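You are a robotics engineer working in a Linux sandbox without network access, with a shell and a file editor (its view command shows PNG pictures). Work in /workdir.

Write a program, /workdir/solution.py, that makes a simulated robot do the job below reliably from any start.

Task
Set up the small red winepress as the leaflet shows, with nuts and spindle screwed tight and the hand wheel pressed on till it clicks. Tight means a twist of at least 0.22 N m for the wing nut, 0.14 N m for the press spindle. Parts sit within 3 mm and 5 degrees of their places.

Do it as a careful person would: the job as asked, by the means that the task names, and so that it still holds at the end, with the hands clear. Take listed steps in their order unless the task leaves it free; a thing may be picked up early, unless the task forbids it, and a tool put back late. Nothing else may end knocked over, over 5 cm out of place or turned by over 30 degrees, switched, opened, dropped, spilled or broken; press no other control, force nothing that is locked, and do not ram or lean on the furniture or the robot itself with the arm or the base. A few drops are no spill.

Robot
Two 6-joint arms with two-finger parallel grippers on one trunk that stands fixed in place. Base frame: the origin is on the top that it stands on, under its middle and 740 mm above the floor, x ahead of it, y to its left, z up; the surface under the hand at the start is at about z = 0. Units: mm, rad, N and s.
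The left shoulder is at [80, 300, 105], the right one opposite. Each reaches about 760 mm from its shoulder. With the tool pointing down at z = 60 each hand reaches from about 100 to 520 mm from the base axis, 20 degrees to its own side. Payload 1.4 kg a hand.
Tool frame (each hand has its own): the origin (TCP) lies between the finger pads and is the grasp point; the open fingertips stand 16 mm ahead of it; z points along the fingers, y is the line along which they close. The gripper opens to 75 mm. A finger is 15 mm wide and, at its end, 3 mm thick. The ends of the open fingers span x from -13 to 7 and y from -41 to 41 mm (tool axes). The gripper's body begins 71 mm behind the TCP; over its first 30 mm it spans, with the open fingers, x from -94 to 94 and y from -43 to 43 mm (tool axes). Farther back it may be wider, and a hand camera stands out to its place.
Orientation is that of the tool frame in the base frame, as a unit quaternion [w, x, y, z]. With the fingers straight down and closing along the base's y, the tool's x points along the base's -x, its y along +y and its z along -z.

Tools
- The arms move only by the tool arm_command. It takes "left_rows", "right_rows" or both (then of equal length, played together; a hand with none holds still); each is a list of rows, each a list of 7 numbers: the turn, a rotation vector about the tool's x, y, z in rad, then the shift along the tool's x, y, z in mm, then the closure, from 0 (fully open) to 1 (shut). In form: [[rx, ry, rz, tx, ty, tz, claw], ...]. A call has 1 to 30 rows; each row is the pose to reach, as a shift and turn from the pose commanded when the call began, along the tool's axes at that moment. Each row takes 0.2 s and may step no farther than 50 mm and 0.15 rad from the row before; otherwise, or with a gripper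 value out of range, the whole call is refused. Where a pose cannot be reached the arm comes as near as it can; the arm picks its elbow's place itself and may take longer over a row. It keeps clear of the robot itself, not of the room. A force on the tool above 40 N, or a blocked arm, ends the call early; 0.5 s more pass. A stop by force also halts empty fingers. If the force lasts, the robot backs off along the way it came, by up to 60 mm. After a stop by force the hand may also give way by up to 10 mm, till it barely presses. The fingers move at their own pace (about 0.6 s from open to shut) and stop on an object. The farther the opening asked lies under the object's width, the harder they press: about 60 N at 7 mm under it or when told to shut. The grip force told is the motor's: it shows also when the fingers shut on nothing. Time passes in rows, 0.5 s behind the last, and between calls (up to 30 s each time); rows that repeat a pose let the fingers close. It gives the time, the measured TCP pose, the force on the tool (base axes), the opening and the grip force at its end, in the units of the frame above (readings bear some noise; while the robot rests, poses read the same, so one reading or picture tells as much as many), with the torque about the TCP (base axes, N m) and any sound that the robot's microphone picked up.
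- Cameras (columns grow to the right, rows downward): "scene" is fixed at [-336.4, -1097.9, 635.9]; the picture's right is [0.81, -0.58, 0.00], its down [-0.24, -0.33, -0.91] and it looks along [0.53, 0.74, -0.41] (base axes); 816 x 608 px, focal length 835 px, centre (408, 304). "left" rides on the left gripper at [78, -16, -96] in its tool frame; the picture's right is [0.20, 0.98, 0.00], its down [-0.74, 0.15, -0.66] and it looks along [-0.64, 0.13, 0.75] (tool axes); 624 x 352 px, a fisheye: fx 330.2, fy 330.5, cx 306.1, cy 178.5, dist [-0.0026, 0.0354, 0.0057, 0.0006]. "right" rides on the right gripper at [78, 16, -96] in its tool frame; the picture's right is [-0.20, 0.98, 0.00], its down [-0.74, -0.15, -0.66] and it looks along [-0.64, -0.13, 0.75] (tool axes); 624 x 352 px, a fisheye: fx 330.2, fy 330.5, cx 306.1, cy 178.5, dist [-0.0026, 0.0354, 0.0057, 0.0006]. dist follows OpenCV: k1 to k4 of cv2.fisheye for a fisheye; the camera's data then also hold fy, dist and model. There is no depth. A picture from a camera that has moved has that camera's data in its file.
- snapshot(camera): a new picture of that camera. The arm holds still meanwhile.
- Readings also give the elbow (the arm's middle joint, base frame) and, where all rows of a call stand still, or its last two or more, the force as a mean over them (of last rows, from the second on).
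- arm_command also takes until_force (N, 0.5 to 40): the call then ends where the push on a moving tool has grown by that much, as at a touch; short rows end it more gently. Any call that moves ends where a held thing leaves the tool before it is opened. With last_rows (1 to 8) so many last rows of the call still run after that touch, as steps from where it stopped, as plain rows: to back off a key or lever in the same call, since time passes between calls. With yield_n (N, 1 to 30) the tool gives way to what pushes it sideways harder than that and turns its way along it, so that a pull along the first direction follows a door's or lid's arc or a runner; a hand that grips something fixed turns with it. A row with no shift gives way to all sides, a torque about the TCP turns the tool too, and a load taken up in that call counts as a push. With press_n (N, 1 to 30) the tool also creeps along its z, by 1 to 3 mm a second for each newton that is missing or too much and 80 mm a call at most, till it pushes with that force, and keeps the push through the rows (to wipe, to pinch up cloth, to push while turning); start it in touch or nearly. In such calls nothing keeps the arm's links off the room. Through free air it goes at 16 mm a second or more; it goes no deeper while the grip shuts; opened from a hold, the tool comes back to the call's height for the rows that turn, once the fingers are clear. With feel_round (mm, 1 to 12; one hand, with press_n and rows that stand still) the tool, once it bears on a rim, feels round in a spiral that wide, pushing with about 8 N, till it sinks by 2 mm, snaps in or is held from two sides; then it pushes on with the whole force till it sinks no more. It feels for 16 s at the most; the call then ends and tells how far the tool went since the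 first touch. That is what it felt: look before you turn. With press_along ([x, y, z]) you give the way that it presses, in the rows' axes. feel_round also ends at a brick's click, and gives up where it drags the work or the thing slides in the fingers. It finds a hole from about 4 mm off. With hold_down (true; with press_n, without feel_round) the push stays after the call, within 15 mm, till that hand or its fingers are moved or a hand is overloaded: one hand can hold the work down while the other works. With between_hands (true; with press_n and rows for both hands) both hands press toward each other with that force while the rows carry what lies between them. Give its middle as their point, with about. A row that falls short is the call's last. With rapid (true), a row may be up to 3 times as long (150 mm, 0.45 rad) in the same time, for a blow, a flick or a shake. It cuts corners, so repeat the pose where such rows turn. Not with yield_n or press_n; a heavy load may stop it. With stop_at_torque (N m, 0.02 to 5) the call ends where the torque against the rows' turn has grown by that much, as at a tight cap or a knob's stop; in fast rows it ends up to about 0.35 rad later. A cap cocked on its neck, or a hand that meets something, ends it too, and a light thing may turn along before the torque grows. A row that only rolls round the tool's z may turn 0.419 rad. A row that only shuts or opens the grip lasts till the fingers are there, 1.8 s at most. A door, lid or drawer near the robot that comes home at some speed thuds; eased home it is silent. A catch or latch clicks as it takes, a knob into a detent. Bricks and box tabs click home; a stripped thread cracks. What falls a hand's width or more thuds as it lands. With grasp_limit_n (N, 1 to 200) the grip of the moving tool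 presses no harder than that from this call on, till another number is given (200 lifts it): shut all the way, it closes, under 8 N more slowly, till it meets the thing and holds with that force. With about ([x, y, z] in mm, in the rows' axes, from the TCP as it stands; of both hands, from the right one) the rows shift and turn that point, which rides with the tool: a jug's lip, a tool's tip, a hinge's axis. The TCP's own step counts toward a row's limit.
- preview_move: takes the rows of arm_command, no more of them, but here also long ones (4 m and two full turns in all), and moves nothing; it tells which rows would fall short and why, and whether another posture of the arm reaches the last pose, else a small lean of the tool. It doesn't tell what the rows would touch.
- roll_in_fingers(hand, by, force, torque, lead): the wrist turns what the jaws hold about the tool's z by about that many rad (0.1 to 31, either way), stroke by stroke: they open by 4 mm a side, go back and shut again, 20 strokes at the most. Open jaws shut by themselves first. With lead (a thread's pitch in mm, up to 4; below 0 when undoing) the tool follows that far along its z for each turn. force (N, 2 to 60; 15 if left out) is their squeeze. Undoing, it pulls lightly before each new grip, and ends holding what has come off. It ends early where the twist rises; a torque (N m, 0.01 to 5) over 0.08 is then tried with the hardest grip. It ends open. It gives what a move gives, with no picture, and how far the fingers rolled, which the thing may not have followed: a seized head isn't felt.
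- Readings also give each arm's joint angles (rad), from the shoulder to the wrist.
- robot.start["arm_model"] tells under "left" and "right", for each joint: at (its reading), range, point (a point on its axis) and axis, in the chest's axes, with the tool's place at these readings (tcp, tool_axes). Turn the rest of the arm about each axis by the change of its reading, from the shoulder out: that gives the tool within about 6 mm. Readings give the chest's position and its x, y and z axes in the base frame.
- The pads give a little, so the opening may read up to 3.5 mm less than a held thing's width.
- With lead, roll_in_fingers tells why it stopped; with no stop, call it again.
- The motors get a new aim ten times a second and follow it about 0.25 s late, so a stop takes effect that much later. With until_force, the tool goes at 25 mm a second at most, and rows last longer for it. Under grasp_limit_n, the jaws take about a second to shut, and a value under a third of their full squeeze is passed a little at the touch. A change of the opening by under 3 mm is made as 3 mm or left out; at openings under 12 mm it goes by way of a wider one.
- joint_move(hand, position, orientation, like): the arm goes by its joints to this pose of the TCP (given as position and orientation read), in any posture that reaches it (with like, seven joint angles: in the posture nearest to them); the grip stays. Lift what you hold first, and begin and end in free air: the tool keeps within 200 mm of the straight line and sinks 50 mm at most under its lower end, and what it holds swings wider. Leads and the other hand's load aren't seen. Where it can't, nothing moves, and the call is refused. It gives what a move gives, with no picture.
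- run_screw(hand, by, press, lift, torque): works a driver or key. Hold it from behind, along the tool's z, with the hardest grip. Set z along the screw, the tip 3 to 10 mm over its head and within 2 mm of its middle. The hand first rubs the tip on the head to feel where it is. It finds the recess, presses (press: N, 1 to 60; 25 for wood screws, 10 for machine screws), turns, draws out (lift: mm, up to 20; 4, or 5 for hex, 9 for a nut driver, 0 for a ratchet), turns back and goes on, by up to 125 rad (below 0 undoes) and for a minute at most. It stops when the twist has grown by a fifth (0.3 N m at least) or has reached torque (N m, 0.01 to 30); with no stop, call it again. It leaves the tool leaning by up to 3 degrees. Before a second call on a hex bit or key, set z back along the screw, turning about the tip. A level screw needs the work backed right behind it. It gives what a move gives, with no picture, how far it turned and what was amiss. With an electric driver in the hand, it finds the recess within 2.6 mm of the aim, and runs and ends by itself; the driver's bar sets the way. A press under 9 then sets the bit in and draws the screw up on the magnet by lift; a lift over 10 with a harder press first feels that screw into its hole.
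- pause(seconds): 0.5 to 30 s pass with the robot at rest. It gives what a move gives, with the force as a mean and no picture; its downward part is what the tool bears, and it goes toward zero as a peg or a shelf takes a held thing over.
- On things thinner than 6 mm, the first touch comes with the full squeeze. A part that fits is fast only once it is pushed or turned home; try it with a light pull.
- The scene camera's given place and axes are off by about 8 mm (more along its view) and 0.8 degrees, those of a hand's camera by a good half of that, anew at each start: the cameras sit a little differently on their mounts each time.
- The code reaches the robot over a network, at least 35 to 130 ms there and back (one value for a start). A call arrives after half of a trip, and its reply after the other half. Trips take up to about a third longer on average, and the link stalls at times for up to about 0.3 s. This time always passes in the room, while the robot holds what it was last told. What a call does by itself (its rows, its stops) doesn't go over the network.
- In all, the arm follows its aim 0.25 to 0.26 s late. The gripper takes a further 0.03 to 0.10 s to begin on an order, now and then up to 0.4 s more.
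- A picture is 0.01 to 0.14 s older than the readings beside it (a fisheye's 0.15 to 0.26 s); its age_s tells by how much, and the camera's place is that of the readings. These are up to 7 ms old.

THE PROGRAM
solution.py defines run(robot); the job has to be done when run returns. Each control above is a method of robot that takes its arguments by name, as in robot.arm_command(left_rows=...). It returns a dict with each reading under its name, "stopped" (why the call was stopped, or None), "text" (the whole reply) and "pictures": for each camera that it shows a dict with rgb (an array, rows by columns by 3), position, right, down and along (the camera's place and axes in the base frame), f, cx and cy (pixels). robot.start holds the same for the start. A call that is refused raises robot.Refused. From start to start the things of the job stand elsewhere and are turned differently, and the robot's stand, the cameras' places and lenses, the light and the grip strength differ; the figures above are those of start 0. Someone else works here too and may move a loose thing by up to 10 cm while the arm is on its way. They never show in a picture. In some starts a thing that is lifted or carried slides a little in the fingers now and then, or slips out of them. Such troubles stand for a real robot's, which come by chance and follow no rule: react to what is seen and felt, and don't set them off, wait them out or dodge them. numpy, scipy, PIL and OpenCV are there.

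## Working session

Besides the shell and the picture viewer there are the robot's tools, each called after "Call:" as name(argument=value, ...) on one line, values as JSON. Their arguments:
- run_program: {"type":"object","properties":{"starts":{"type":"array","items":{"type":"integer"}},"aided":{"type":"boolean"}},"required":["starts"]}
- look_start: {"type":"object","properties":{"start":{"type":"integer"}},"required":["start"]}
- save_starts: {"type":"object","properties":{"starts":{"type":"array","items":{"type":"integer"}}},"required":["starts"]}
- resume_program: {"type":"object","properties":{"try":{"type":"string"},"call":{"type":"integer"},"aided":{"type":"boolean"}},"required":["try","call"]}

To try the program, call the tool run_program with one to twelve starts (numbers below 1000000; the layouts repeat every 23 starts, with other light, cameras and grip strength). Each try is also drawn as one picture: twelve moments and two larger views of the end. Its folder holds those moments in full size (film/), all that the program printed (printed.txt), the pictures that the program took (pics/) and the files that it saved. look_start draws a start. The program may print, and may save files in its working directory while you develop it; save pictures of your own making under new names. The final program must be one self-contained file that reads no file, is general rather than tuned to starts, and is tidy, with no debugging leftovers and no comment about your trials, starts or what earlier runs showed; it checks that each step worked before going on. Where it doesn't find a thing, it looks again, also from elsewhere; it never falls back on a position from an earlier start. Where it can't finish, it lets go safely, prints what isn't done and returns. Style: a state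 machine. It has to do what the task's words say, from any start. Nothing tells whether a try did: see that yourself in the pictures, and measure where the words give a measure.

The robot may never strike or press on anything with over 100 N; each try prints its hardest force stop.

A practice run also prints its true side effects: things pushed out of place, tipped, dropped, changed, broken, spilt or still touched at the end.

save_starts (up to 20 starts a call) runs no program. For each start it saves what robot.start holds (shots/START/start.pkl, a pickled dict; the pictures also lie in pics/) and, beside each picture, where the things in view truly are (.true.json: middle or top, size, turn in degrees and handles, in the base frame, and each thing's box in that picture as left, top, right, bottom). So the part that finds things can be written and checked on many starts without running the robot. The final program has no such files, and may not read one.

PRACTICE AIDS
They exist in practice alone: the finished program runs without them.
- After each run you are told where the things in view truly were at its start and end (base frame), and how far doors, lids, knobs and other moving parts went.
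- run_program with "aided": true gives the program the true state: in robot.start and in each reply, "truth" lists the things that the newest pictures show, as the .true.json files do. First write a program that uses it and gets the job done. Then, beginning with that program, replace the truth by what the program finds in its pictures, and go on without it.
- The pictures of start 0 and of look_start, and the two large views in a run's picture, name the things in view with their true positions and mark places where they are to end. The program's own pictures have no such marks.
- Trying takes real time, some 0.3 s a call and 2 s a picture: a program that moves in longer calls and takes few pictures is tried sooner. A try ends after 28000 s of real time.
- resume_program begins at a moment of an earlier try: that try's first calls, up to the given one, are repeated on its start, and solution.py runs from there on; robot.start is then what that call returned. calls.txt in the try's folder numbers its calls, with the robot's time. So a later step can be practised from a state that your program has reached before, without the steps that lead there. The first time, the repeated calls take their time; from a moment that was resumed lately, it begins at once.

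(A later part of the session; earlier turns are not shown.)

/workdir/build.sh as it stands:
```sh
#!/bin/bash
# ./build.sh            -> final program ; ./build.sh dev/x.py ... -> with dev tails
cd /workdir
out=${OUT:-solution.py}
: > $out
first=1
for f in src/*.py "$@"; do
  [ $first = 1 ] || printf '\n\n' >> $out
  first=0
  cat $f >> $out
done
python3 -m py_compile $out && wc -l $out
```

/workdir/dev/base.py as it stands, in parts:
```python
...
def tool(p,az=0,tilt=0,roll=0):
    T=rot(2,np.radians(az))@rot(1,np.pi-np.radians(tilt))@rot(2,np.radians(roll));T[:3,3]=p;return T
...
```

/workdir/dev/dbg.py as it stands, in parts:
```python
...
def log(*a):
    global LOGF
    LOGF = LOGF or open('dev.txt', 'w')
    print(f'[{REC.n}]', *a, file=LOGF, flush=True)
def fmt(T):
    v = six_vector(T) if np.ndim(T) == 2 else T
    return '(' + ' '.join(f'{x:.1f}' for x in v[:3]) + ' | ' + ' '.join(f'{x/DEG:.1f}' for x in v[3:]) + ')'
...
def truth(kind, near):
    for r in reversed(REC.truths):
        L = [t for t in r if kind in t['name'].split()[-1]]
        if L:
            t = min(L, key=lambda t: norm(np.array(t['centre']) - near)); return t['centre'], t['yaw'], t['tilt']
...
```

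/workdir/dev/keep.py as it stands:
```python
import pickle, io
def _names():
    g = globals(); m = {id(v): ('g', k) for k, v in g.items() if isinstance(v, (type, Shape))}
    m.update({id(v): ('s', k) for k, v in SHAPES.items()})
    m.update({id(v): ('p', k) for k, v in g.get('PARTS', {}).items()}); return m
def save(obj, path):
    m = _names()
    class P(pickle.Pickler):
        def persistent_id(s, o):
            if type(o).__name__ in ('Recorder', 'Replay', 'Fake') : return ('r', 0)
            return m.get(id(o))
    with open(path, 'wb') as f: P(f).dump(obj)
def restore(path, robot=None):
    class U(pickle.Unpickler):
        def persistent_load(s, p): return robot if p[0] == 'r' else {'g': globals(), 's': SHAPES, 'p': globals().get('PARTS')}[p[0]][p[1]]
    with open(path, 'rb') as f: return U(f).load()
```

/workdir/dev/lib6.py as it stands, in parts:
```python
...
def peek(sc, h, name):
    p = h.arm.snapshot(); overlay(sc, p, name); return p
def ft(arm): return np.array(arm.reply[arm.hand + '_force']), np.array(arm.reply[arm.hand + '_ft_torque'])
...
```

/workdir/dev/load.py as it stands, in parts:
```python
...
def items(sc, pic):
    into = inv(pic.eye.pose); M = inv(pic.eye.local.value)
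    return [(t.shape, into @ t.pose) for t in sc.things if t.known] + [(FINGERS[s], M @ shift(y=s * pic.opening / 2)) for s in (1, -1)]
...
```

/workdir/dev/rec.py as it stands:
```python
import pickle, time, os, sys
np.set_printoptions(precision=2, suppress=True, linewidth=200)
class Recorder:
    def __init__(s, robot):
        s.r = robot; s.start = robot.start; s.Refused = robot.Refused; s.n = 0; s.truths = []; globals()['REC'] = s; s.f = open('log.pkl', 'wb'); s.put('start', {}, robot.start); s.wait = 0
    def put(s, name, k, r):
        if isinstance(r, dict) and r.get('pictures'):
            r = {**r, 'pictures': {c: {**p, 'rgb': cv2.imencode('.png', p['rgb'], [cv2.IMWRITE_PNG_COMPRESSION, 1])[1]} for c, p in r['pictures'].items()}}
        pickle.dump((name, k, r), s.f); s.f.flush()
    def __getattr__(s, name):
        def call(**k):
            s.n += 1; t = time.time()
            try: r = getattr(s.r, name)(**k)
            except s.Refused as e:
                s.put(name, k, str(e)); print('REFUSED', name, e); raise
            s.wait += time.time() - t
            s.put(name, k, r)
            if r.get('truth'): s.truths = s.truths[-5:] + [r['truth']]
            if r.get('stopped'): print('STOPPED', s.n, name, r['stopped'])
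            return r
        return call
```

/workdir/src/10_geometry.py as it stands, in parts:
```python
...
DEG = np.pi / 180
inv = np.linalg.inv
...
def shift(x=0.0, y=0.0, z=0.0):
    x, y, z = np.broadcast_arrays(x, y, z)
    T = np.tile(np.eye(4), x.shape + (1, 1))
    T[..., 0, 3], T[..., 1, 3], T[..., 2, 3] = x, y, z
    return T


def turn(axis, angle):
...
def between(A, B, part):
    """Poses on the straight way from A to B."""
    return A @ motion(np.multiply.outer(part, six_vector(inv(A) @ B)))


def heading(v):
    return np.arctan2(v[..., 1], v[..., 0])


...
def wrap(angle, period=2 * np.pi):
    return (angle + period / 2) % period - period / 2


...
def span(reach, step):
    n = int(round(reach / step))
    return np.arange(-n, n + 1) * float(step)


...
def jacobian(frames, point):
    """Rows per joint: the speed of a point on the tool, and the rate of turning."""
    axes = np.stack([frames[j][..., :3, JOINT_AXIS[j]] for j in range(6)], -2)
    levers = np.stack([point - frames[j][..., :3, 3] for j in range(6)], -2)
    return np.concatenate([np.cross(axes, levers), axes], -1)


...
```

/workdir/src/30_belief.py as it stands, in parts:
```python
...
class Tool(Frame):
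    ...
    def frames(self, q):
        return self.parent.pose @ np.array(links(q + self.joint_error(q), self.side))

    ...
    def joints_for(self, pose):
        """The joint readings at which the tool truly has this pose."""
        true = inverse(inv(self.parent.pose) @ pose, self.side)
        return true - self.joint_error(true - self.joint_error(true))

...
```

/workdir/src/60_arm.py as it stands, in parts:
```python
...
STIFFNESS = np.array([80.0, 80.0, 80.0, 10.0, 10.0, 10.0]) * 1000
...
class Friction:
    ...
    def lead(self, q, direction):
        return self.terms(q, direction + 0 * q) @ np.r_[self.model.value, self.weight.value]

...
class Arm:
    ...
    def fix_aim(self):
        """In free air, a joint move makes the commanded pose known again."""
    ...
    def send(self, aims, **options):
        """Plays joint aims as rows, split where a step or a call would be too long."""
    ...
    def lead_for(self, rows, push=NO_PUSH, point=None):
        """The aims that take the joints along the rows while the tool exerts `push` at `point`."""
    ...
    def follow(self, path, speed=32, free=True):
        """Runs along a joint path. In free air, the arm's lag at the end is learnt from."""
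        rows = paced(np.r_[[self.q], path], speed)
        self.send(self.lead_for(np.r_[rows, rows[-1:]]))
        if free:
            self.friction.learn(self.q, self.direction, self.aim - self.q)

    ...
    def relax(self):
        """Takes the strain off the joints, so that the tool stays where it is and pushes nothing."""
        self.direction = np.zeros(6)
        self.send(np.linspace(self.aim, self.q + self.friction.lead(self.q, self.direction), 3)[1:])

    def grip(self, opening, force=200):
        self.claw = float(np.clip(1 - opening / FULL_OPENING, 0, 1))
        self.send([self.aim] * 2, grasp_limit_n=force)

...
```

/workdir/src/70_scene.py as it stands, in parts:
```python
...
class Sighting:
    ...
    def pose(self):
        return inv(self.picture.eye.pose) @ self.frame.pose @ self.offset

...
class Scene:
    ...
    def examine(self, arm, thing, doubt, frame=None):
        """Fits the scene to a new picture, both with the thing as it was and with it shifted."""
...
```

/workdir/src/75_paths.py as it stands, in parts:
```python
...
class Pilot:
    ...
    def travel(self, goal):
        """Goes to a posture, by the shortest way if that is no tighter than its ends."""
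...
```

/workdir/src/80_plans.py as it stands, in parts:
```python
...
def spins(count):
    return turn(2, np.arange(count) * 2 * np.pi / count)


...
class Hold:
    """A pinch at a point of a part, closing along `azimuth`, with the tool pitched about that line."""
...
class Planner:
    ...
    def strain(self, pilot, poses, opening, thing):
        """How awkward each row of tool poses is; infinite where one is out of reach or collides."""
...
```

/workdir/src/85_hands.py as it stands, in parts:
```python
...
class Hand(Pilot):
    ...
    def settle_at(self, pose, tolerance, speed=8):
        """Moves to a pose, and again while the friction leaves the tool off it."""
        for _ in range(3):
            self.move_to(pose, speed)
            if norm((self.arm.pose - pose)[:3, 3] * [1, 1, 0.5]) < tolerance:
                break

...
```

```bash
cd /workdir; cat >> dev/lib6.py <<'EOF'
GRIPS = {'nut': (spins(2), [((0, 0, 16), 0, 36.8, 11), ((-13, 0, 17), 90, 3.4, 12)], 56), 'spindle': (spins(6), [((0, 0, 56.5), 90, 26, 10)], 46)}
def window(pl, h, t):
    twins, pinches, opening = GRIPS[t.kind]; best = (0,); axis = shift(*t.pose[:3, 3])
    B = span(180, 5)[1:] * DEG + heading(t.middle - [60, 300 * h.arm.side, 0])
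    for pitch in np.arange(20, 66, 5) * DEG:
        G = np.array([turn(2, (90 - p[1]) * DEG) @ Hold(*p, pitch, False).pose for p in pinches])
        ok = pl.strain(h, axis @ turn(2, B)[:, None] @ G, opening, t) < 3
        runs = [list(g) for k, g in itertools.groupby(range(len(B)), lambda i: ok[i]) if k]
        if runs:
            r = max(runs, key=len); log(' window', round(pitch / DEG), 5 * (len(r) - 1))
            score = min(len(r), 27) - pitch
            if score > best[0]: best = (score, pitch, B[r[0]], B[r[-1]], G)
    return best[1:]
def wrench(arm, point):
    tau = STIFFNESS * (arm.aim - arm.q - arm.friction.lead(arm.q, arm.direction))
    return np.linalg.solve(jacobian(arm.tool.frames(arm.q), point), tau) * [1, 1, 1, 1e-3, 1e-3, 1e-3]
def bearing(arm): return heading(arm.pose[:3, 1]) - np.pi / 2
def strokes(sc, pl, h, t, n, lead, stop=0.25, rate=0.1):
    arm = h.arm; twins, pinches, opening = GRIPS[t.kind]; pitch, lo, hi, G = window(pl, h, t); log('WINDOW', pitch / DEG, lo / DEG, hi / DEG); total = 0; cur = None
    for it in range(n):
        yaw = heading(t.pose[:, 0]); period = 2 * np.pi / len(twins); axis = shift(*t.pose[:3, 3])
        starts = [hi - (hi - yaw - (p[1] - 90) * DEG) % period for p in pinches]; k = int(np.argmax(starts)); b0 = starts[k]
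        arm.grip(opening)
        if cur is None:
            h.travel(arm.tool.joints_for(shift(z=20) @ axis @ turn(2, b0) @ G[k])); h.settle_at(axis @ turn(2, b0) @ G[k], 1.5)
        else:
            u = np.linspace(0, 1, 12)[1:]; arm.follow(arm.tool.joints_for(axis @ turn(2, b + u * (b0 - b)) @ between(G[cur], G[k], u)), 42)
        if it % 3 == 0: sc.examine(arm, t, np.array([.2, .2, 1, .005, .005, .1])); axis = shift(*t.pose[:3, 3]); log('  z', t.pose[2, 3], truth(t.kind, t.middle))
        e0 = fmt(inv(axis @ turn(2, b0) @ G[k]) @ arm.pose)
        cur = k; arm.relax(); arm.grip(0, 200); op = arm.opening; b1 = b0 + wrap(bearing(arm) - b0); rel = inv(axis @ turn(2, b1)) @ arm.pose
        b_end = max(lo, b1 - np.ceil((b1 - lo) / (period / len(pinches)) - 1) * period / len(pinches) - 0.05) if b1 - lo > period / len(pinches) else lo
        bs = np.linspace(b1, b_end, int((b1 - b_end) / rate) + 2)[1:]; bs = np.r_[bs, bs[-1]]; stopped = None
        try: arm.send(arm.lead_for(arm.tool.joints_for(shift(z=(bs - b1) * lead / 2 / np.pi) @ axis @ turn(2, bs) @ rel)), stop_at_torque=stop)
        except Trouble as e: stopped = str(e)
        b = b_end + wrap(bearing(arm) - b_end); total += b1 - b
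        log(f'stroke {it} grip {k} err {e0} op {op}->{arm.opening} turned {(b1-b)/DEG:.1f} short {(b-b_end)/DEG:.1f} total {total/DEG:.0f}', wrench(arm, axis[:3, 3] + [0, 0, 15]), ft(arm)[1], stopped or '', arm.reply.get('sound', ''))
        t.put(shift(z=(b - b1) * lead / 2 / np.pi) @ axis @ turn(2, b - (pinches[k][1] - 90) * DEG), [.2, .2, .3, .003, .003, .03], t.parent)
        if stopped:
            arm.fix_aim(); return True
        arm.relax()
def curve(h, t, steps):
    arm = h.arm; axis = shift(*t.pose[:3, 3]); b1 = bearing(arm); rel = inv(axis @ turn(2, b1)) @ arm.pose; done = 0
    for d in steps:
        b = b1 - np.linspace(done, done + d, 3)[[1, 2, 2]] * DEG; done += d
        arm.send(arm.lead_for(arm.tool.joints_for(axis @ turn(2, b) @ rel))); w = wrench(arm, axis[:3, 3] + [0, 0, 15])
        log(f'aim {done} reached {wrap(b1 - bearing(arm))/DEG:.1f} op {arm.opening}', w, ft(arm)[1], [v for k, v in arm.reply.items() if 'sound' in k or 'hear' in k])
        if w[5] < -1.6: break
EOF
cat > dev/e9.py <<'EOF'
def run(robot):
    robot = Recorder(robot); robot.n = 129; sc, hands, pl, h, t, end = restore('/workdir/runs/012_start21/ck129.pkl', robot); arm = h.arm
    t.put(shift(*t.pose[:3, 3]) @ turn(2, -164 * DEG), [.2, .2, .3, .003, .003, .03], t.parent)
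    if strokes(sc, pl, h, t, 30, 1.25):
        save((sc, hands, pl, h, t, end), f'ck{robot.n}.pkl')
        curve(h, t, [2] * 20)
    peek(sc, h, 'end'); log(truth('nut', t.middle))
EOF
./build.sh dev/rec.py dev/keep.py dev/dbg.py dev/lib6.py dev/e9.py
```

```text
1932 solution.py
```

Call:
resume_program(try="012_start21", call=129, aided=true)

```text
start 21: the program ran to its end; ended at 600 s after 162 calls; force stops 0; side effects: tp nut1 is still touched; picture: runs/013_start21/film.png
truly, at the start (base frame, mm): juice beaker middle [498.0, -231.0, 20.0], turned 143.0 degrees; stave ring middle [136.0, -51.0, 11.0], turned 178.0 degrees; oak stave middle [255.0, 282.0, 51.0], turned -92.0 degrees; oak stave middle [253.0, 239.0, 51.0], turned -92.0 degrees; oak stave middle [252.0, 197.0, 51.0], turned -92.0 degrees; oak stave middle [250.0, 154.0, 51.0], turned -92.0 degrees; oak stave middle [313.0, 280.0, 51.0], turned -92.0 degrees; oak stave middle [311.0, 237.0, 51.0], turned -92.0 degrees; oak stave middle [310.0, 194.0, 51.0], turned -92.0 degrees; oak stave middle [308.0, 151.0, 51.0], turned -92.0 degrees; basket hoop middle [555.0, 162.0, 9.0], turned -123.0 degrees; pomace parcel middle [174.0, -362.0, 18.0], turned -114.0 degrees; oak plunger middle [369.0, -359.0, 33.0], turned -126.0 degrees; press yoke middle [412.0, 12.0, 7.0], turned -170.0 degrees; wing nut middle [468.0, -562.0, 9.0], turned -7.0 degrees; wing nut middle [209.0, -458.0, 9.0], turned -30.0 degrees
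truly, at the end (base frame, mm): juice beaker middle [498.0, -231.0, 20.0], turned 143.0 degrees; stave ring middle [136.0, -51.0, 11.0], turned 178.0 degrees; oak stave middle [255.0, 282.0, 51.0], turned -92.0 degrees; oak stave middle [253.0, 239.0, 51.0], turned -92.0 degrees; oak stave middle [252.0, 197.0, 51.0], turned -92.0 degrees; oak stave middle [250.0, 154.0, 51.0], turned -92.0 degrees; oak stave middle [313.0, 280.0, 51.0], turned -92.0 degrees; oak stave middle [311.0, 237.0, 51.0], turned -92.0 degrees; oak stave middle [310.0, 194.0, 51.0], turned -92.0 degrees; oak stave middle [308.0, 151.0, 51.0], turned -92.0 degrees; basket hoop middle [555.0, 162.0, 9.0], turned -123.0 degrees; pomace parcel middle [174.0, -362.0, 18.0], turned -114.0 degrees; oak plunger middle [369.0, -359.0, 33.0], turned -126.0 degrees; press yoke middle [353.0, -161.0, 173.0], turned -90.0 degrees; wing nut middle [468.0, -562.0, 9.0], turned -7.0 degrees; wing nut middle [353.0, -250.0, 191.0], turned 58.0 degrees
STOPPED 269 arm_command stopped in row 9 (right hand): the torque grew by the amount asked; the commanded pose is now the measured one
```

```bash
cd /workdir; cat runs/013_start21/dev.txt | grep -v examine | cut -c1-260
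```

```text
[129]  window 20 110
[129]  window 25 120
[129]  window 30 120
[129]  window 35 130
[129]  window 40 130
[129]  window 45 130
[129]  window 50 125
[129]  window 55 120
[129]  window 60 120
[129]  window 65 120
[129] WINDOW 35.0 -55.01190839484066 74.98809160515934
[133]   z 187.00591007786673 ([353.0, -250.0, 198.0], -164.0, 0)
[136] stroke 0 grip 1 err (1.0 0.3 0.9 | 0.1 0.4 0.2) op 2.7->2.7 turned 70.6 short 0.1 total 71 [-0.6   0.98  0.13 -0.14 -0.09 -0.05] [ 0.   -0.07  0.02]  
[142] stroke 1 grip 0 err (-0.2 0.1 -0.0 | 0.3 0.0 0.1) op 36.7->36.7 turned 90.2 short -0.3 total 161 [ 0.74  2.04  1.69 -0.28  0.32 -0.2 ] [-0.01 -0.14  0.01]  
[148] stroke 2 grip 1 err (-0.1 0.0 0.8 | 0.1 0.1 0.1) op 2.7->2.7 turned 89.6 short 0.0 total 250 [-2.16 -0.24 -2.04 -0.01 -0.66  0.24] [ 0.08 -0.13  0.03]  
[152]   z 186.08390043370167 ([353.0, -250.0, 197.0], -55.0, 0)
[155] stroke 3 grip 0 err (0.5 1.8 0.1 | 0.1 0.3 -0.2) op 36.7->36.7 turned 90.8 short -0.7 total 341 [ 0.81 -0.09  0.18  0.06  0.12  0.13] [ 0.25 -0.22  0.05]  
[161] stroke 4 grip 1 err (-0.7 -1.0 -0.0 | -0.0 -0.0 0.1) op 2.7->2.7 turned 89.1 short 0.2 total 430 [ 1.33  0.84  2.27 -0.02  0.5  -0.27] [0.16 0.08 0.05]  
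[167] stroke 5 grip 0 err (-0.0 0.4 0.4 | -0.1 -0.0 0.0) op 36.7->36.7 turned 90.2 short -0.1 total 520 [ 1.46  1.6   2.25 -0.18  0.53 -0.27] [0.18 0.02 0.02]  
[171]   z 185.0085535523948 ([353.0, -250.0, 196.0], 34.0, 0)
[174] stroke 6 grip 1 err (0.3 0.9 -0.3 | -0.1 0.3 -0.1) op 2.7->2.7 turned 89.9 short 0.1 total 610 [ 1.91  3.2   2.82 -0.41  0.68 -0.52] [-0.01 -0.04  0.05]  
[180] stroke 7 grip 0 err (-0.7 0.3 -0.2 | -0.1 -0.1 0.0) op 36.7->36.7 turned 90.4 short -0.3 total 701 [ 0.46  1.27  0.96 -0.16  0.18 -0.09] [ 0.14 -0.27 -0.01]  
[186] stroke 8 grip 1 err (0.7 -0.3 0.1 | 0.1 -0.1 0.3) op 2.7->2.7 turned 89.0 short 0.4 total 790 [ 1.74  2.14  2.97 -0.23  0.68 -0.49] [0.15 0.07 0.02]  
[190]   z 184.1239777360958 ([353.0, -250.0, 195.0], 125.0, 0)
[193] stroke 9 grip 0 err (0.5 0.9 0.1 | 0.1 0.2 0.0) op 36.7->36.7 turned 90.5 short -0.3 total 880 [-0.94 -0.01 -0.87 -0.01 -0.33  0.17] [ 0.01 -0.2   0.05]  
[199] stroke 10 grip 1 err (0.1 -0.4 0.1 | -0.0 0.2 0.0) op 2.7->2.7 turned 89.7 short -0.0 total 970 [-2.15 -0.14 -1.74 -0.02 -0.64  0.23] [-0.03 -0.06  0.  ]  
[205] stroke 11 grip 0 err (-0.4 0.3 -0.4 | 0.2 -0.1 -0.1) op 36.7->36.7 turned 90.0 short -0.0 total 1060 [ 2.    2.99  2.63 -0.46  0.7  -0.45] [ 0.   -0.11  0.05]  
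[209]   z 183.17608280522649 ([353.0, -250.0, 194.0], -146.0, 0)
[212] stroke 12 grip 1 err (0.9 0.6 -0.1 | 0.1 0.1 -0.0) op 2.7->2.7 turned 90.2 short -0.1 total 1150 [ 1.2   1.71  1.28 -0.22  0.35 -0.24] [ 0.1   0.01 -0.02]  
[218] stroke 13 grip 0 err (0.1 -0.5 -0.1 | 0.1 0.1 -0.1) op 36.7->36.7 turned 90.2 short -0.1 total 1240 [-0.01  1.56  1.04 -0.25  0.09 -0.13] [ 0.11  0.   -0.01]  
[224] stroke 14 grip 1 err (-0.5 -0.2 -0.0 | -0.2 -0.3 0.2) op 2.7->2.7 turned 89.7 short 0.1 total 1330 [-2.39 -0.37 -1.99  0.01 -0.73  0.26] [-0.04 -0.19  0.02]  
[228]   z 182.27558262327332 ([353.0, -250.0, 193.0], -55.0, 0)
[231] stroke 15 grip 0 err (0.6 0.0 0.3 | -0.2 0.4 -0.2) op 36.7->36.7 turned 90.6 short -0.2 total 1421 [ 0.13 -0.65 -0.25  0.14 -0.04  0.09] [-0.01 -0.27  0.04]  
[237] stroke 16 grip 1 err (-0.5 0.4 -0.1 | -0.0 -0.1 0.0) op 2.7->2.7 turned 89.8 short 0.1 total 1511 [ 0.73  1.81  1.83 -0.23  0.31 -0.26] [0.18 0.   0.03]  
[243] stroke 17 grip 0 err (0.1 -0.3 1.0 | 0.1 0.2 0.2) op 36.7->36.7 turned 89.7 short 0.2 total 1600 [ 0.26  1.2   0.88 -0.15  0.14 -0.18] [-0.01 -0.2   0.03]  
[247]   z 181.3150508353974 ([353.0, -250.0, 192.0], 34.0, 0)
[250] stroke 18 grip 1 err (-0.4 0.9 0.1 | 0.0 0.0 0.1) op 2.7->2.7 turned 89.8 short 0.3 total 1690 [ 1.76  3.02  2.47 -0.41  0.63 -0.52] [0.12 0.03 0.04]  
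[256] stroke 19 grip 0 err (-0.4 0.5 0.2 | -0.1 0.0 0.1) op 36.7->36.7 turned 90.0 short 0.2 total 1780 [ 0.96  2.09  1.61 -0.32  0.39 -0.33] [ 0.07 -0.22 -0.03]  
[262] stroke 20 grip 1 err (0.2 0.2 0.2 | -0.2 -0.1 -0.2) op 2.7->2.7 turned 90.4 short 0.1 total 1871 [-0.29  1.74  0.23 -0.29 -0.04 -0.15] [ 0.08 -0.07  0.03]  
[266]   z 180.4908170007715 ([353.0, -250.0, 191.0], 125.0, 0)
[269] stroke 21 grip 0 err (0.6 0.1 -0.3 | -0.1 0.3 -0.1) op 36.7->36.7 turned 45.6 short 44.8 total 1916 [ 1.34  0.82  1.28 -0.12  0.47 -0.12] [ 0.18 -0.16 -0.01] the right arm stopped short: stopped in row 9 (right hand): the torque grew by the amount asked;
[271] aim 2 reached 0.5 op 36.7 [ 0.7   2.63  1.31 -0.44  0.4  -0.53] [-0.04 -0.09  0.15] []
[272] aim 4 reached 2.2 op 36.7 [ 0.77  3.52  2.04 -0.58  0.52 -0.67] [-0.08 -0.03  0.15] []
[273] aim 6 reached 4.2 op 36.7 [ 0.03  3.26  1.18 -0.55  0.23 -0.63] [-0.11 -0.04  0.15] []
[274] aim 8 reached 5.8 op 36.7 [-0.87  3.6   0.29 -0.6  -0.05 -0.7 ] [-0.12  0.15  0.24] []
[275] aim 10 reached 7.6 op 36.7 [ 1.73  4.49  3.06 -0.71  0.91 -0.93] [-0.16  0.02  0.26] []
[276] aim 12 reached 9.6 op 36.7 [ 2.04  4.94  3.94 -0.76  1.1  -1.02] [-0.16  0.11  0.3 ] []
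[277] aim 14 reached 11.7 op 36.7 [ 0.52  4.95  2.32 -0.79  0.57 -0.95] [-0.17  0.12  0.3 ] []
[278] aim 16 reached 13.6 op 36.7 [ 1.22  5.34  3.25 -0.83  0.83 -1.04] [-0.12  0.11  0.31] []
[279] aim 18 reached 15.5 op 36.7 [ 2.55  5.3   4.99 -0.77  1.36 -1.17] [-0.01  0.25  0.36] []
[280] aim 20 reached 17.4 op 36.7 [ 1.56  5.41  3.76 -0.79  1.01 -1.16] [-0.11  0.19  0.33] []
[281] aim 22 reached 19.3 op 36.7 [ 0.53  5.25  2.97 -0.76  0.67 -1.11] [-0.18  0.24  0.33] []
[282] aim 24 reached 21.3 op 36.7 [-0.34  4.57  2.08 -0.65  0.38 -1.  ] [0.02 0.21 0.42] []
[283] aim 26 reached 23.1 op 36.7 [ 0.7   6.43  3.57 -0.94  0.83 -1.32] [-0.11  0.31  0.46] []
[284] aim 28 reached 25.2 op 36.7 [ 1.85  6.24  4.87 -0.84  1.2  -1.38] [-0.04  0.19  0.47] []
[285] aim 30 reached 27.9 op 36.7 [-0.17  3.91  1.69 -0.57  0.33 -0.85] [-0.06  0.02  0.36] []
[286] aim 32 reached 30.6 op 36.7 [-0.56  2.13  0.91 -0.26  0.1  -0.5 ] [ 0.19 -0.01  0.32] []
[287] aim 34 reached 32.8 op 36.7 [-0.8   2.9   1.02 -0.42  0.06 -0.51] [0.07 0.01 0.24] []
[288] aim 36 reached 34.8 op 36.3 [ 0.43  4.42  2.24 -0.67  0.51 -0.78] [0.08 0.   0.2 ] []
[289] aim 38 reached 37.2 op 36.3 [-1.68  0.84 -0.96 -0.11 -0.36 -0.15] [ 0.19 -0.16  0.27] []
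[290] aim 40 reached 39.2 op 35.9 [ 2.43  3.    3.75 -0.28  1.06 -0.73] [-0.19  0.16  0.01] []
[291] ([353.0, -250.0, 191.0], 58.0, 0)
```

```bash
cd /workdir && ls && wc -l src/* dev/* && cat src/10_geometry.py src/20_shapes.py
```

```text
__pycache__
build.sh
dev
pics
runs
sheet.py
shots
solution.py
src
start0
v
    160 src/10_geometry.py
    243 src/20_shapes.py
    150 src/30_belief.py
    234 src/40_vision.py
    232 src/50_search.py
    160 src/60_arm.py
    180 src/70_scene.py
    131 src/75_paths.py
    165 src/80_plans.py
     70 src/85_hands.py
     67 dev/ba.py
     41 dev/base.py
     30 dev/base0.py
     36 dev/dbg.py
     14 dev/e1.py
     28 dev/e2.py
     11 dev/e3.py
     43 dev/e4.py
      2 dev/e5.py
     39 dev/e6.py
     14 dev/e7.py
     10 dev/e8.py
      7 dev/e9.py
      3 dev/env.py
     16 dev/keep.py
     60 dev/kin.py
     31 dev/kin0.py
     99 dev/lib6.py
     49 dev/load.py
     12 dev/ov.py
     21 dev/rec.py
     50 dev/shapes0.py
     11 dev/t1.pkl
     22 dev/t1.py
     32 dev/t10.py
     19 dev/t11.py
     21 dev/t12.py
      7 dev/t12b.py
     14 dev/t13.py
     12 dev/t14.py
      7 dev/t15.py
     16 dev/t16.py
     19 dev/t17.py
     14 dev/t18.py
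      9 dev/t19.py
   3180 dev/t2.pkl
     18 dev/t2.py
     37 dev/t3.py
     26 dev/t4.py
   3202 dev/t5.pkl
     29 dev/t5.py
     19 dev/t6.py
     90 dev/vis.py
     19 dev/vz.py
   9231 total
import functools
import itertools

import cv2
import numpy as np
from scipy.sparse.csgraph import dijkstra
from scipy.spatial.transform import Rotation

# ---------------------------------------------------------------------------
# Rigid motions (4 x 4 matrices in mm; most functions also take stacks of them)
# ---------------------------------------------------------------------------

UP = np.array([0.0, 0.0, 1.0])
DEG = np.pi / 180
inv = np.linalg.inv


def norm(v):
    return np.linalg.norm(v, axis=-1)


def unit(v):
    return v / (norm(v)[..., None] + 1e-12)


def shift(x=0.0, y=0.0, z=0.0):
    x, y, z = np.broadcast_arrays(x, y, z)
    T = np.tile(np.eye(4), x.shape + (1, 1))
    T[..., 0, 3], T[..., 1, 3], T[..., 2, 3] = x, y, z
    return T


def turn(axis, angle):
    angle = np.asarray(angle, float)
    i, j = (axis + 1) % 3, (axis + 2) % 3
    T = np.tile(np.eye(4), angle.shape + (1, 1))
    T[..., i, i] = T[..., j, j] = np.cos(angle)
    T[..., j, i], T[..., i, j] = np.sin(angle), -np.sin(angle)
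    return T


def motion(v):
    """The motion of a six-vector: shift, then rotation vector."""
    v = np.asarray(v, float)
    T = shift(v[..., 0], v[..., 1], v[..., 2])
    R = Rotation.from_rotvec(np.array(v[..., 3:]).reshape(-1, 3)).as_matrix()
    T[..., :3, :3] = R.reshape(v.shape[:-1] + (3, 3))
    return T


def six_vector(T):
    w = Rotation.from_matrix(T[..., :3, :3].reshape(-1, 3, 3)).as_rotvec()
    return np.concatenate([T[..., :3, 3], w.reshape(T.shape[:-2] + (3,))], -1)


def apply(T, points):
    points = np.asarray(points)
    origin = T[..., None, :3, 3] if points.ndim > 1 else T[..., :3, 3]
    return points @ np.swapaxes(T[..., :3, :3], -1, -2) + origin


def adjoint(T):
    """Carries a small motion (a six-vector) from T's frame into its parent's."""
    R = T[:3, :3]
    return np.block([[R, np.cross(T[:3, 3], R.T).T], [np.zeros((3, 3)), R]])


def about(point, T):
    """The motion T, carried out about a point."""
    return shift(*point) @ T @ shift(*-np.asarray(point, float))


def between(A, B, part):
    """Poses on the straight way from A to B."""
    return A @ motion(np.multiply.outer(part, six_vector(inv(A) @ B)))


def heading(v):
    return np.arctan2(v[..., 1], v[..., 0])


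def angle_between(a, b):
    return np.arccos(np.clip((unit(a) * unit(b)).sum(-1), -1, 1))


def wrap(angle, period=2 * np.pi):
    return (angle + period / 2) % period - period / 2


def lattice(*axes):
    return np.stack(np.meshgrid(*axes, indexing="ij"), -1).reshape(-1, len(axes))


def span(reach, step):
    n = int(round(reach / step))
    return np.arange(-n, n + 1) * float(step)


# ---------------------------------------------------------------------------
# Kinematics. `side` is +1 for the left arm and -1 for the right one.
# ---------------------------------------------------------------------------

JOINT_AXIS = (2, 1, 1, 1, 0, 2)
JOINT_LOW = np.array([-2.5, -1.535, 0.36, -1.535, -1.45, -2.059])
JOINT_HIGH = np.array([2.5, 2.059, 3.054, 1.535, 1.45, 2.059])
TCP_OFFSET = np.array([44.0, 0.0, 166.3])
LINK_MASSES = ((1, (0, 0, 132), 1.4), (2, (-55, 0, 125), 1.0), (3, (0, 0, 50), 0.45),
               (4, (0, 0, 0), 0.4), (5, (10, 0, 70), 0.8))


def links(q, side):
    """The frames of the six joints and of the tool."""
    q = np.asarray(q, float)
    steps = ((60, 300 * side, 0), (20, 0, 105), (0, 0, 264), (-60, 0, 245), (0, 0, 74), (0, 0, 0))
    frames, T = [], np.eye(4)
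    for j, step in enumerate(steps):
        T = T @ shift(*step) @ turn(JOINT_AXIS[j], q[..., j])
        frames.append(T)
    return frames + [T @ shift(*TCP_OFFSET)]


def forward(q, side):
    return links(q, side)[-1]


def inverse(T, side):
    """Joint angles for a tool pose; out of reach, they break the elbow's limit."""
    R = T[..., :3, :3]
    wrist = T[..., :3, 3] - R @ TCP_OFFSET - [60, 300 * side, 105]
    q1 = heading(wrist)
    A = turn(2, -q1)[..., :3, :3] @ R
    q5 = -np.arcsin(np.clip(A[..., 1, 2], -1, 1))
    q6 = np.arctan2(A[..., 1, 0], A[..., 1, 1])
    pitch = np.arctan2(A[..., 0, 2], A[..., 2, 2])
    r = norm(wrist[..., :2]) - 20 - 74 * np.sin(pitch)
    z = wrist[..., 2] - 74 * np.cos(pitch)
    upper, fore = 264.0, np.hypot(245, 60)
    bend = np.arccos(np.clip((r * r + z * z - upper ** 2 - fore ** 2) / (2 * upper * fore), -1, 1))
    q2 = np.arctan2(r, z) - np.arctan2(fore * np.sin(bend), upper + fore * np.cos(bend))
    q3 = bend + np.arctan2(60, 245)
    return np.stack([q1, q2, q3, wrap(pitch - q2 - q3), q5, q6], -1)


def joint_room(q):
    return np.minimum(q - JOINT_LOW, JOINT_HIGH - q).min(-1)


def jacobian(frames, point):
    """Rows per joint: the speed of a point on the tool, and the rate of turning."""
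    axes = np.stack([frames[j][..., :3, JOINT_AXIS[j]] for j in range(6)], -2)
    levers = np.stack([point - frames[j][..., :3, 3] for j in range(6)], -2)
    return np.concatenate([np.cross(axes, levers), axes], -1)


def gravity_torque(q):
    frames, torque = links(q, 0), np.zeros(np.shape(q))
    for link, centre, mass in LINK_MASSES:
        rise = jacobian(frames, apply(frames[link], centre))[..., :link + 1, 2]
        torque[..., :link + 1] -= 9.81e-3 * mass * rise
    return torque
# ---------------------------------------------------------------------------
# Shapes of the parts and of the gripper
# ---------------------------------------------------------------------------

def polygon(radius, z, corners, at=(0, 0)):
    """A level regular polygon. Up to eight corners, the radius is that of its flats."""
    a = (np.arange(corners) + 0.5) * 2 * np.pi / corners
    r = radius / np.cos(np.pi / corners) if corners <= 8 else radius
    return np.c_[at[0] + r * np.cos(a), at[1] + r * np.sin(a), np.full(corners, float(z))]


def rectangle(a, b, z, at=(0, 0)):
    return np.array([(a, b, z), (-a, b, z), (-a, -b, z), (a, -b, z)], float) + [*at, 0]


class Shape:
    """A rigid body: triangles that hide things, edges that show, solids to keep clear of."""

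    def __init__(self):
        self.triangles = np.zeros((0, 3, 3))
        self.ends = np.zeros((0, 2, 3))
        self.normals = np.zeros((0, 2, 3))
        self.sharp = np.zeros(0, bool)
        self.solids = []

    def middle(self):
        return (self.ends.min((0, 1)) + self.ends.max((0, 1))) / 2

    def radius(self):
        return norm(self.ends - self.middle).max()

    def skin(self):
        """Points spread evenly over the surface."""
        a, b, c = np.swapaxes(self.triangles, 0, 1)
        areas = np.cumsum(norm(np.cross(b - a, c - a)))
        faces = np.searchsorted(areas, (np.arange(150) + 0.5) / 150 * areas[-1])
        return np.einsum("pk,pkd->pd", np.random.default_rng(0).dirichlet([1, 1, 1], 150), self.triangles[faces])

    def add_edges(self, a, b, n1, n2, sharp):
        self.ends = np.r_[self.ends, np.stack([a, b], 1)]
        self.normals = np.r_[self.normals, np.stack([n1 + 0 * a, n2 + 0 * a], 1)]
        self.sharp = np.r_[self.sharp, sharp | np.zeros(len(a), bool)]

    def loft(self, rings, closed=False, T=np.eye(4), unseen=()):
        """Skins a stack of rings; the last joins the first if closed, else both get a lid."""
        rings = apply(T, np.array(rings, float))
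        if closed:
            low, high = rings, np.roll(rings, -1, 0)
        else:
            first, last = (0 * ring + ring.mean(0) for ring in rings[[0, -1]])
            low, high = np.r_[[first], rings], np.r_[rings, [last]]
        low_next, high_next = np.roll(low, -1, 1), np.roll(high, -1, 1)
        normals = unit(np.cross(high_next - low, high - low_next))
        faces = np.r_[np.stack([low, low_next, high_next], 2), np.stack([low, high_next, high], 2)]
        faces = faces.reshape(-1, 3, 3)
        areas = norm(np.cross(faces[:, 1] - faces[:, 0], faces[:, 2] - faces[:, 0]))
        self.triangles = np.r_[self.triangles, faces[areas > 1e-6]]
        for k, ring in enumerate(rings):
            n1, n2 = normals[[k - 1, k] if closed else [k, k + 1]]
            if k not in unseen:
                self.add_edges(ring, np.roll(ring, -1, 0), n1, n2, (n1 * n2).sum(1) < 0.85)
        for a, b, n1 in zip(low, high, normals):
            n2 = np.roll(n1, 1, 0)
            if np.ptp(n1, axis=0).max() > 0.05:
                self.add_edges(a, b, n1, n2, (n1 * n2).sum(1) < 0.85)
        return self

    def lathe(self, profile, corners=24, at=(0, 0), closed=False, unseen=()):
        self.loft([polygon(r, z, corners, at) for r, z in profile], closed, unseen=unseen)
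        return self

    def box(self, a, b, z0, z1, at=(0, 0), T=np.eye(4)):
        self.loft([rectangle(a, b, z0, at), rectangle(a, b, z1, at)], T=T)
        return self.brick(a, b, z0, z1, at, T)

    def mark(self, ring, T=np.eye(4)):
        """A line on a face that looks up, such as the rim of a hole."""
        ring = apply(T, ring)
        self.add_edges(ring, np.roll(ring, -1, 0), T[:3, 2], T[:3, 2], True)
        return self

    def brick(self, a, b, z0, z1, at=(0, 0), T=np.eye(4)):
        self.solids.append((inv(T @ shift(*at, (z0 + z1) / 2)), np.array([a, b, (z1 - z0) / 2]), None))
        return self

    def tube(self, r0, r1, z0, z1, at=(0, 0)):
        r0 = r0 or -r1
        half = np.array([r1 - r0, z1 - z0]) / 2
        self.solids.append((inv(shift(*at, (z0 + z1) / 2)), half, (r0 + r1) / 2))
        return self

    def distance(self, points):
        """Signed distance of points, in the shape's frame, from its solids."""
        nearest = np.inf
        for into, half, radius in self.solids:
            p = points @ into[:3, :3].T + into[:3, 3]
            if radius is not None:
                p = np.stack([np.hypot(p[..., 0], p[..., 1]) - radius, p[..., 2]], -1)
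            out = np.abs(p) - half
            nearest = np.minimum(nearest, norm(np.maximum(out, 0)) + np.minimum(out.max(-1), 0))
        return nearest


POST_Y, SHOULDER_Z, STUD_TOP = 90.0, 166.3, 192.0
TRAY_FLOOR, PLATE_TOP, BOARD_TOP = 56.0, 60.0, 6.0
BEAKER_SPOT = (-90.0, -90.0)
SLOT_RADIUS, RING_HEIGHT, STAVE_LENGTH = 47.4, 22.0, 90.0
HOOP_SKIRT, YOKE_HEIGHT, PLUNGER_HEIGHT, PARCEL_HEIGHT = 13.0, 14.0, 66.0, 36.0
SHANK_LENGTH, HEX_TOP, PEG_TOP = 48.5, 64.6, 78.0
LEAFLET_LEAN = turn(1, -60 * DEG)
RACK_PLACES = [shift(x, y, 6.0) for x in (-64.5, -21.5, 21.5, 64.5) for y in (-29.25, 29.25)]


def make_press():
    press = Shape().lathe([(78, 52), (78, 66), (74, 66), (74, TRAY_FLOOR)], 48)
    press.lathe([(37.4, TRAY_FLOOR), (37.4, PLATE_TOP)], 8)
    press.tube(0, 78, 0, TRAY_FLOOR).tube(74, 78, 52, 66).box(15, 103, 33, 48)
    for y in (-POST_Y, POST_Y):
        press.lathe([(7.4, 48), (7.4, SHOULDER_Z), (4, SHOULDER_Z), (4, STUD_TOP)], 20, (0, y))
        press.tube(0, 7.4, 48, SHOULDER_Z, (0, y)).tube(0, 4, SHOULDER_Z, STUD_TOP, (0, y))
    press.box(15, 8.6, 51, 63, (93, 0), turn(2, -135 * DEG))
    press.box(96.6, 115.6, 0, BOARD_TOP, (-27, -8))
    for radius in (28.5, 30.5):
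        press.mark(polygon(radius, BOARD_TOP, 32, BEAKER_SPOT))
    return press


def make_ring():
    ring = Shape().lathe([(56.6, 0), (56.6, RING_HEIGHT), (38, RING_HEIGHT), (38, 0)], 8, closed=True)
    for k in range(8):
        ring.mark(rectangle(6.3, 13.3, RING_HEIGHT, (SLOT_RADIUS, 0)), turn(2, k * np.pi / 4))
    return ring.tube(39, 59, 0, RING_HEIGHT)


def make_hoop():
    profile = [(57.9, 0), (57.9, 17), (42.9, 17), (42.9, HOOP_SKIRT), (54.5, HOOP_SKIRT), (54.5, 0)]
    return Shape().lathe(profile, 8, closed=True, unseen=(3, 4, 5)).tube(44, 60, 0, 17)


def make_yoke():
    yoke = Shape().box(104.7, 13.9, 0, YOKE_HEIGHT).mark(polygon(7.9, YOKE_HEIGHT, 16))
    for x in (-POST_Y, POST_Y):
        yoke.mark(polygon(4.9, YOKE_HEIGHT, 16, (x, 0)))
    return yoke


def make_nut():
    nut = Shape().lathe([(8.3, 0), (8.3, 11.2), (4.2, 11.2), (4.2, 0)], 20, closed=True)
    wing = np.array([(7.3, 2.7), (18.4, 8.3), (18.4, 21.9), (12.7, 21.9), (7.3, 11.5)])
    for angle in (0, np.pi):
        faces = [np.c_[wing, np.full(5, side)] for side in (-1.7, 1.7)]
        nut.loft(faces, T=turn(2, angle) @ turn(0, np.pi / 2))
    return nut.tube(0, 8.3, 0, 11.2).brick(18.4, 1.7, 7, 21.9)


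def make_spindle():
    spindle = Shape().lathe([(6.9, 0), (6.9, SHANK_LENGTH)], 20).tube(0, 6.9, 0, PEG_TOP)
    spindle.loft([polygon(13, z, 6) for z in (SHANK_LENGTH, HEX_TOP)], T=turn(2, 30 * DEG))
    spindle.tube(0, 14, SHANK_LENGTH, HEX_TOP)
    return spindle.lathe([(4.9, HEX_TOP), (4.9, PEG_TOP)], 20)


def make_wheel():
    profile = [(28.7, 0), (28.7, 11), (23.5, 11), (23.5, 6), (10.5, 6), (10.5, 14), (5, 14), (5, 0)]
    return Shape().lathe(profile, 32, closed=True, unseen=(7,)).tube(0, 28.7, 0, 12)


def make_full_rack():
    rack = Shape().box(85.9, 54, 0, 25.7)
    for place in RACK_PLACES:
        rack.box(6, 13, 20, STAVE_LENGTH, T=place)
    return rack


FULL_RACK = make_full_rack()
SHAPES = {
    "press": make_press(),
    "ring": make_ring(),
    "hoop": make_hoop(),
    "yoke": make_yoke(),
    "nut": make_nut(),
    "spindle": make_spindle(),
    "wheel": make_wheel(),
    "stave": Shape().box(6, 13, 0, STAVE_LENGTH),
    "beaker": Shape().lathe([(24.8, 0), (27.2, 40), (24, 40), (22, 4)], 32, unseen=(3,)).tube(0, 26.5, 0, 40),
    "parcel": Shape().lathe([(27.2, 0), (29.1, 8), (29.1, 28.9), (25.2, PARCEL_HEIGHT)])
                     .tube(0, 29, 0, PARCEL_HEIGHT),
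    "plunger": Shape().lathe([(36, 0), (36, 11.2), (13.7, 11.2), (13.7, PLUNGER_HEIGHT)], 32)
                      .tube(0, 36, 0, 11.2).tube(0, 13.7, 0, PLUNGER_HEIGHT),
    "block": Shape().box(26.8, 26.8, 0, 34).mark(polygon(8, 34, 16)),
    "rack": Shape().box(85.9, 54, 0, 25.7),
    "leaflet": Shape().box(168, 211, -3, 0, (168, 0), LEAFLET_LEAN).brick(168, 211, -40, 0, (168, 0), LEAFLET_LEAN),
}

FINGER_SECTIONS = ((-71, -60, -8, 4.5, 25), (-60, -60, 7, 5, 25), (-51, -60, 6.5, 3.4, 24.4),
                   (-10.5, -25, 6.5, 0.8, 7.5), (16, -5, 6.5, 0, 3))


def make_finger(side, grown=0.0):
    """Sections along the tool's z give the finger's back, front, inner and outer faces."""
    rings = np.array([[(front + grown, outer + grown, z), (max(0.6 * back, back) if z < 16 else back, outer + grown, z),
                       (back - grown, inner - grown, z), (front + grown, inner - grown, z)]
                      for z, back, front, inner, outer in FINGER_SECTIONS], float) * [1, side, 1]
    rings[-1, :, 2] += grown
    return Shape().loft(rings[:, ::side], unseen=(0,))


FINGERS = {side: make_finger(side) for side in (1, -1)}
THICK_FINGERS = {side: make_finger(side, 1.5) for side in (1, -1)}
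GRIPPER_BODY = Shape().box(45, 70, -100, -62, (-36, 0))


def gripper_triangles(opening):
    fingers = [THICK_FINGERS[side].triangles + [0, side * opening / 2, 0] for side in (1, -1)]
    return np.concatenate([GRIPPER_BODY.triangles, *fingers])


def make_finger_balls():
    """Balls (x, y, z, radius) on the faces of the finger on the +y side, with the gripper shut."""
    sections = np.array(FINGER_SECTIONS)
    balls = []
    for z in (16, 10, 3, -4, -11, -20, -30, -40, -51, -61, -70):
        _, _, front, inner, outer = (np.interp(z, sections[:, 0], column) for column in sections.T)
        back = np.interp(z, (-68, -10.5, 16), (-94, -25, -5))
        for x in np.linspace(back, front, int((front - back) / 11) + 2):
            balls += [(x, y, z, max(0, -z) / 30) for y in (inner, outer)]
    return np.array(balls)


FINGER_BALLS = make_finger_balls()
HAND_BALLS = np.array([(x, y, -80, 17) for x in (-76, -44, -12) for y in (-30, 0, 30)]
                      + [(-44, 0, z, 38) for z in (-110, -140, -170)] + [(20, 0, -118, 14), (50, 0, -108, 14)])
CAMERA_BALL = np.array([82, -16, -101, 23])
LINK_BALLS = {1: np.array([(0, 0, z, 48) for z in (130, 200, 264)]),
              2: np.array([(-30, 0, 25, 48)] + [(-60, 0, z, 36) for z in (70, 115, 160, 205)]),
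              3: np.array([(0, 0, 0, 48), (-30, 0, 40, 42), (-58, 0, 74, 42)])}
UPPER_ARM = Shape().tube(0, 46, 0, 280)
STAND = Shape().tube(0, 52, 0, 800)
for base_y in (-300, 300):
    STAND.tube(0, 52, 0, 150, (60, base_y)).brick(38, 102, 0, 10, (50, base_y))
```

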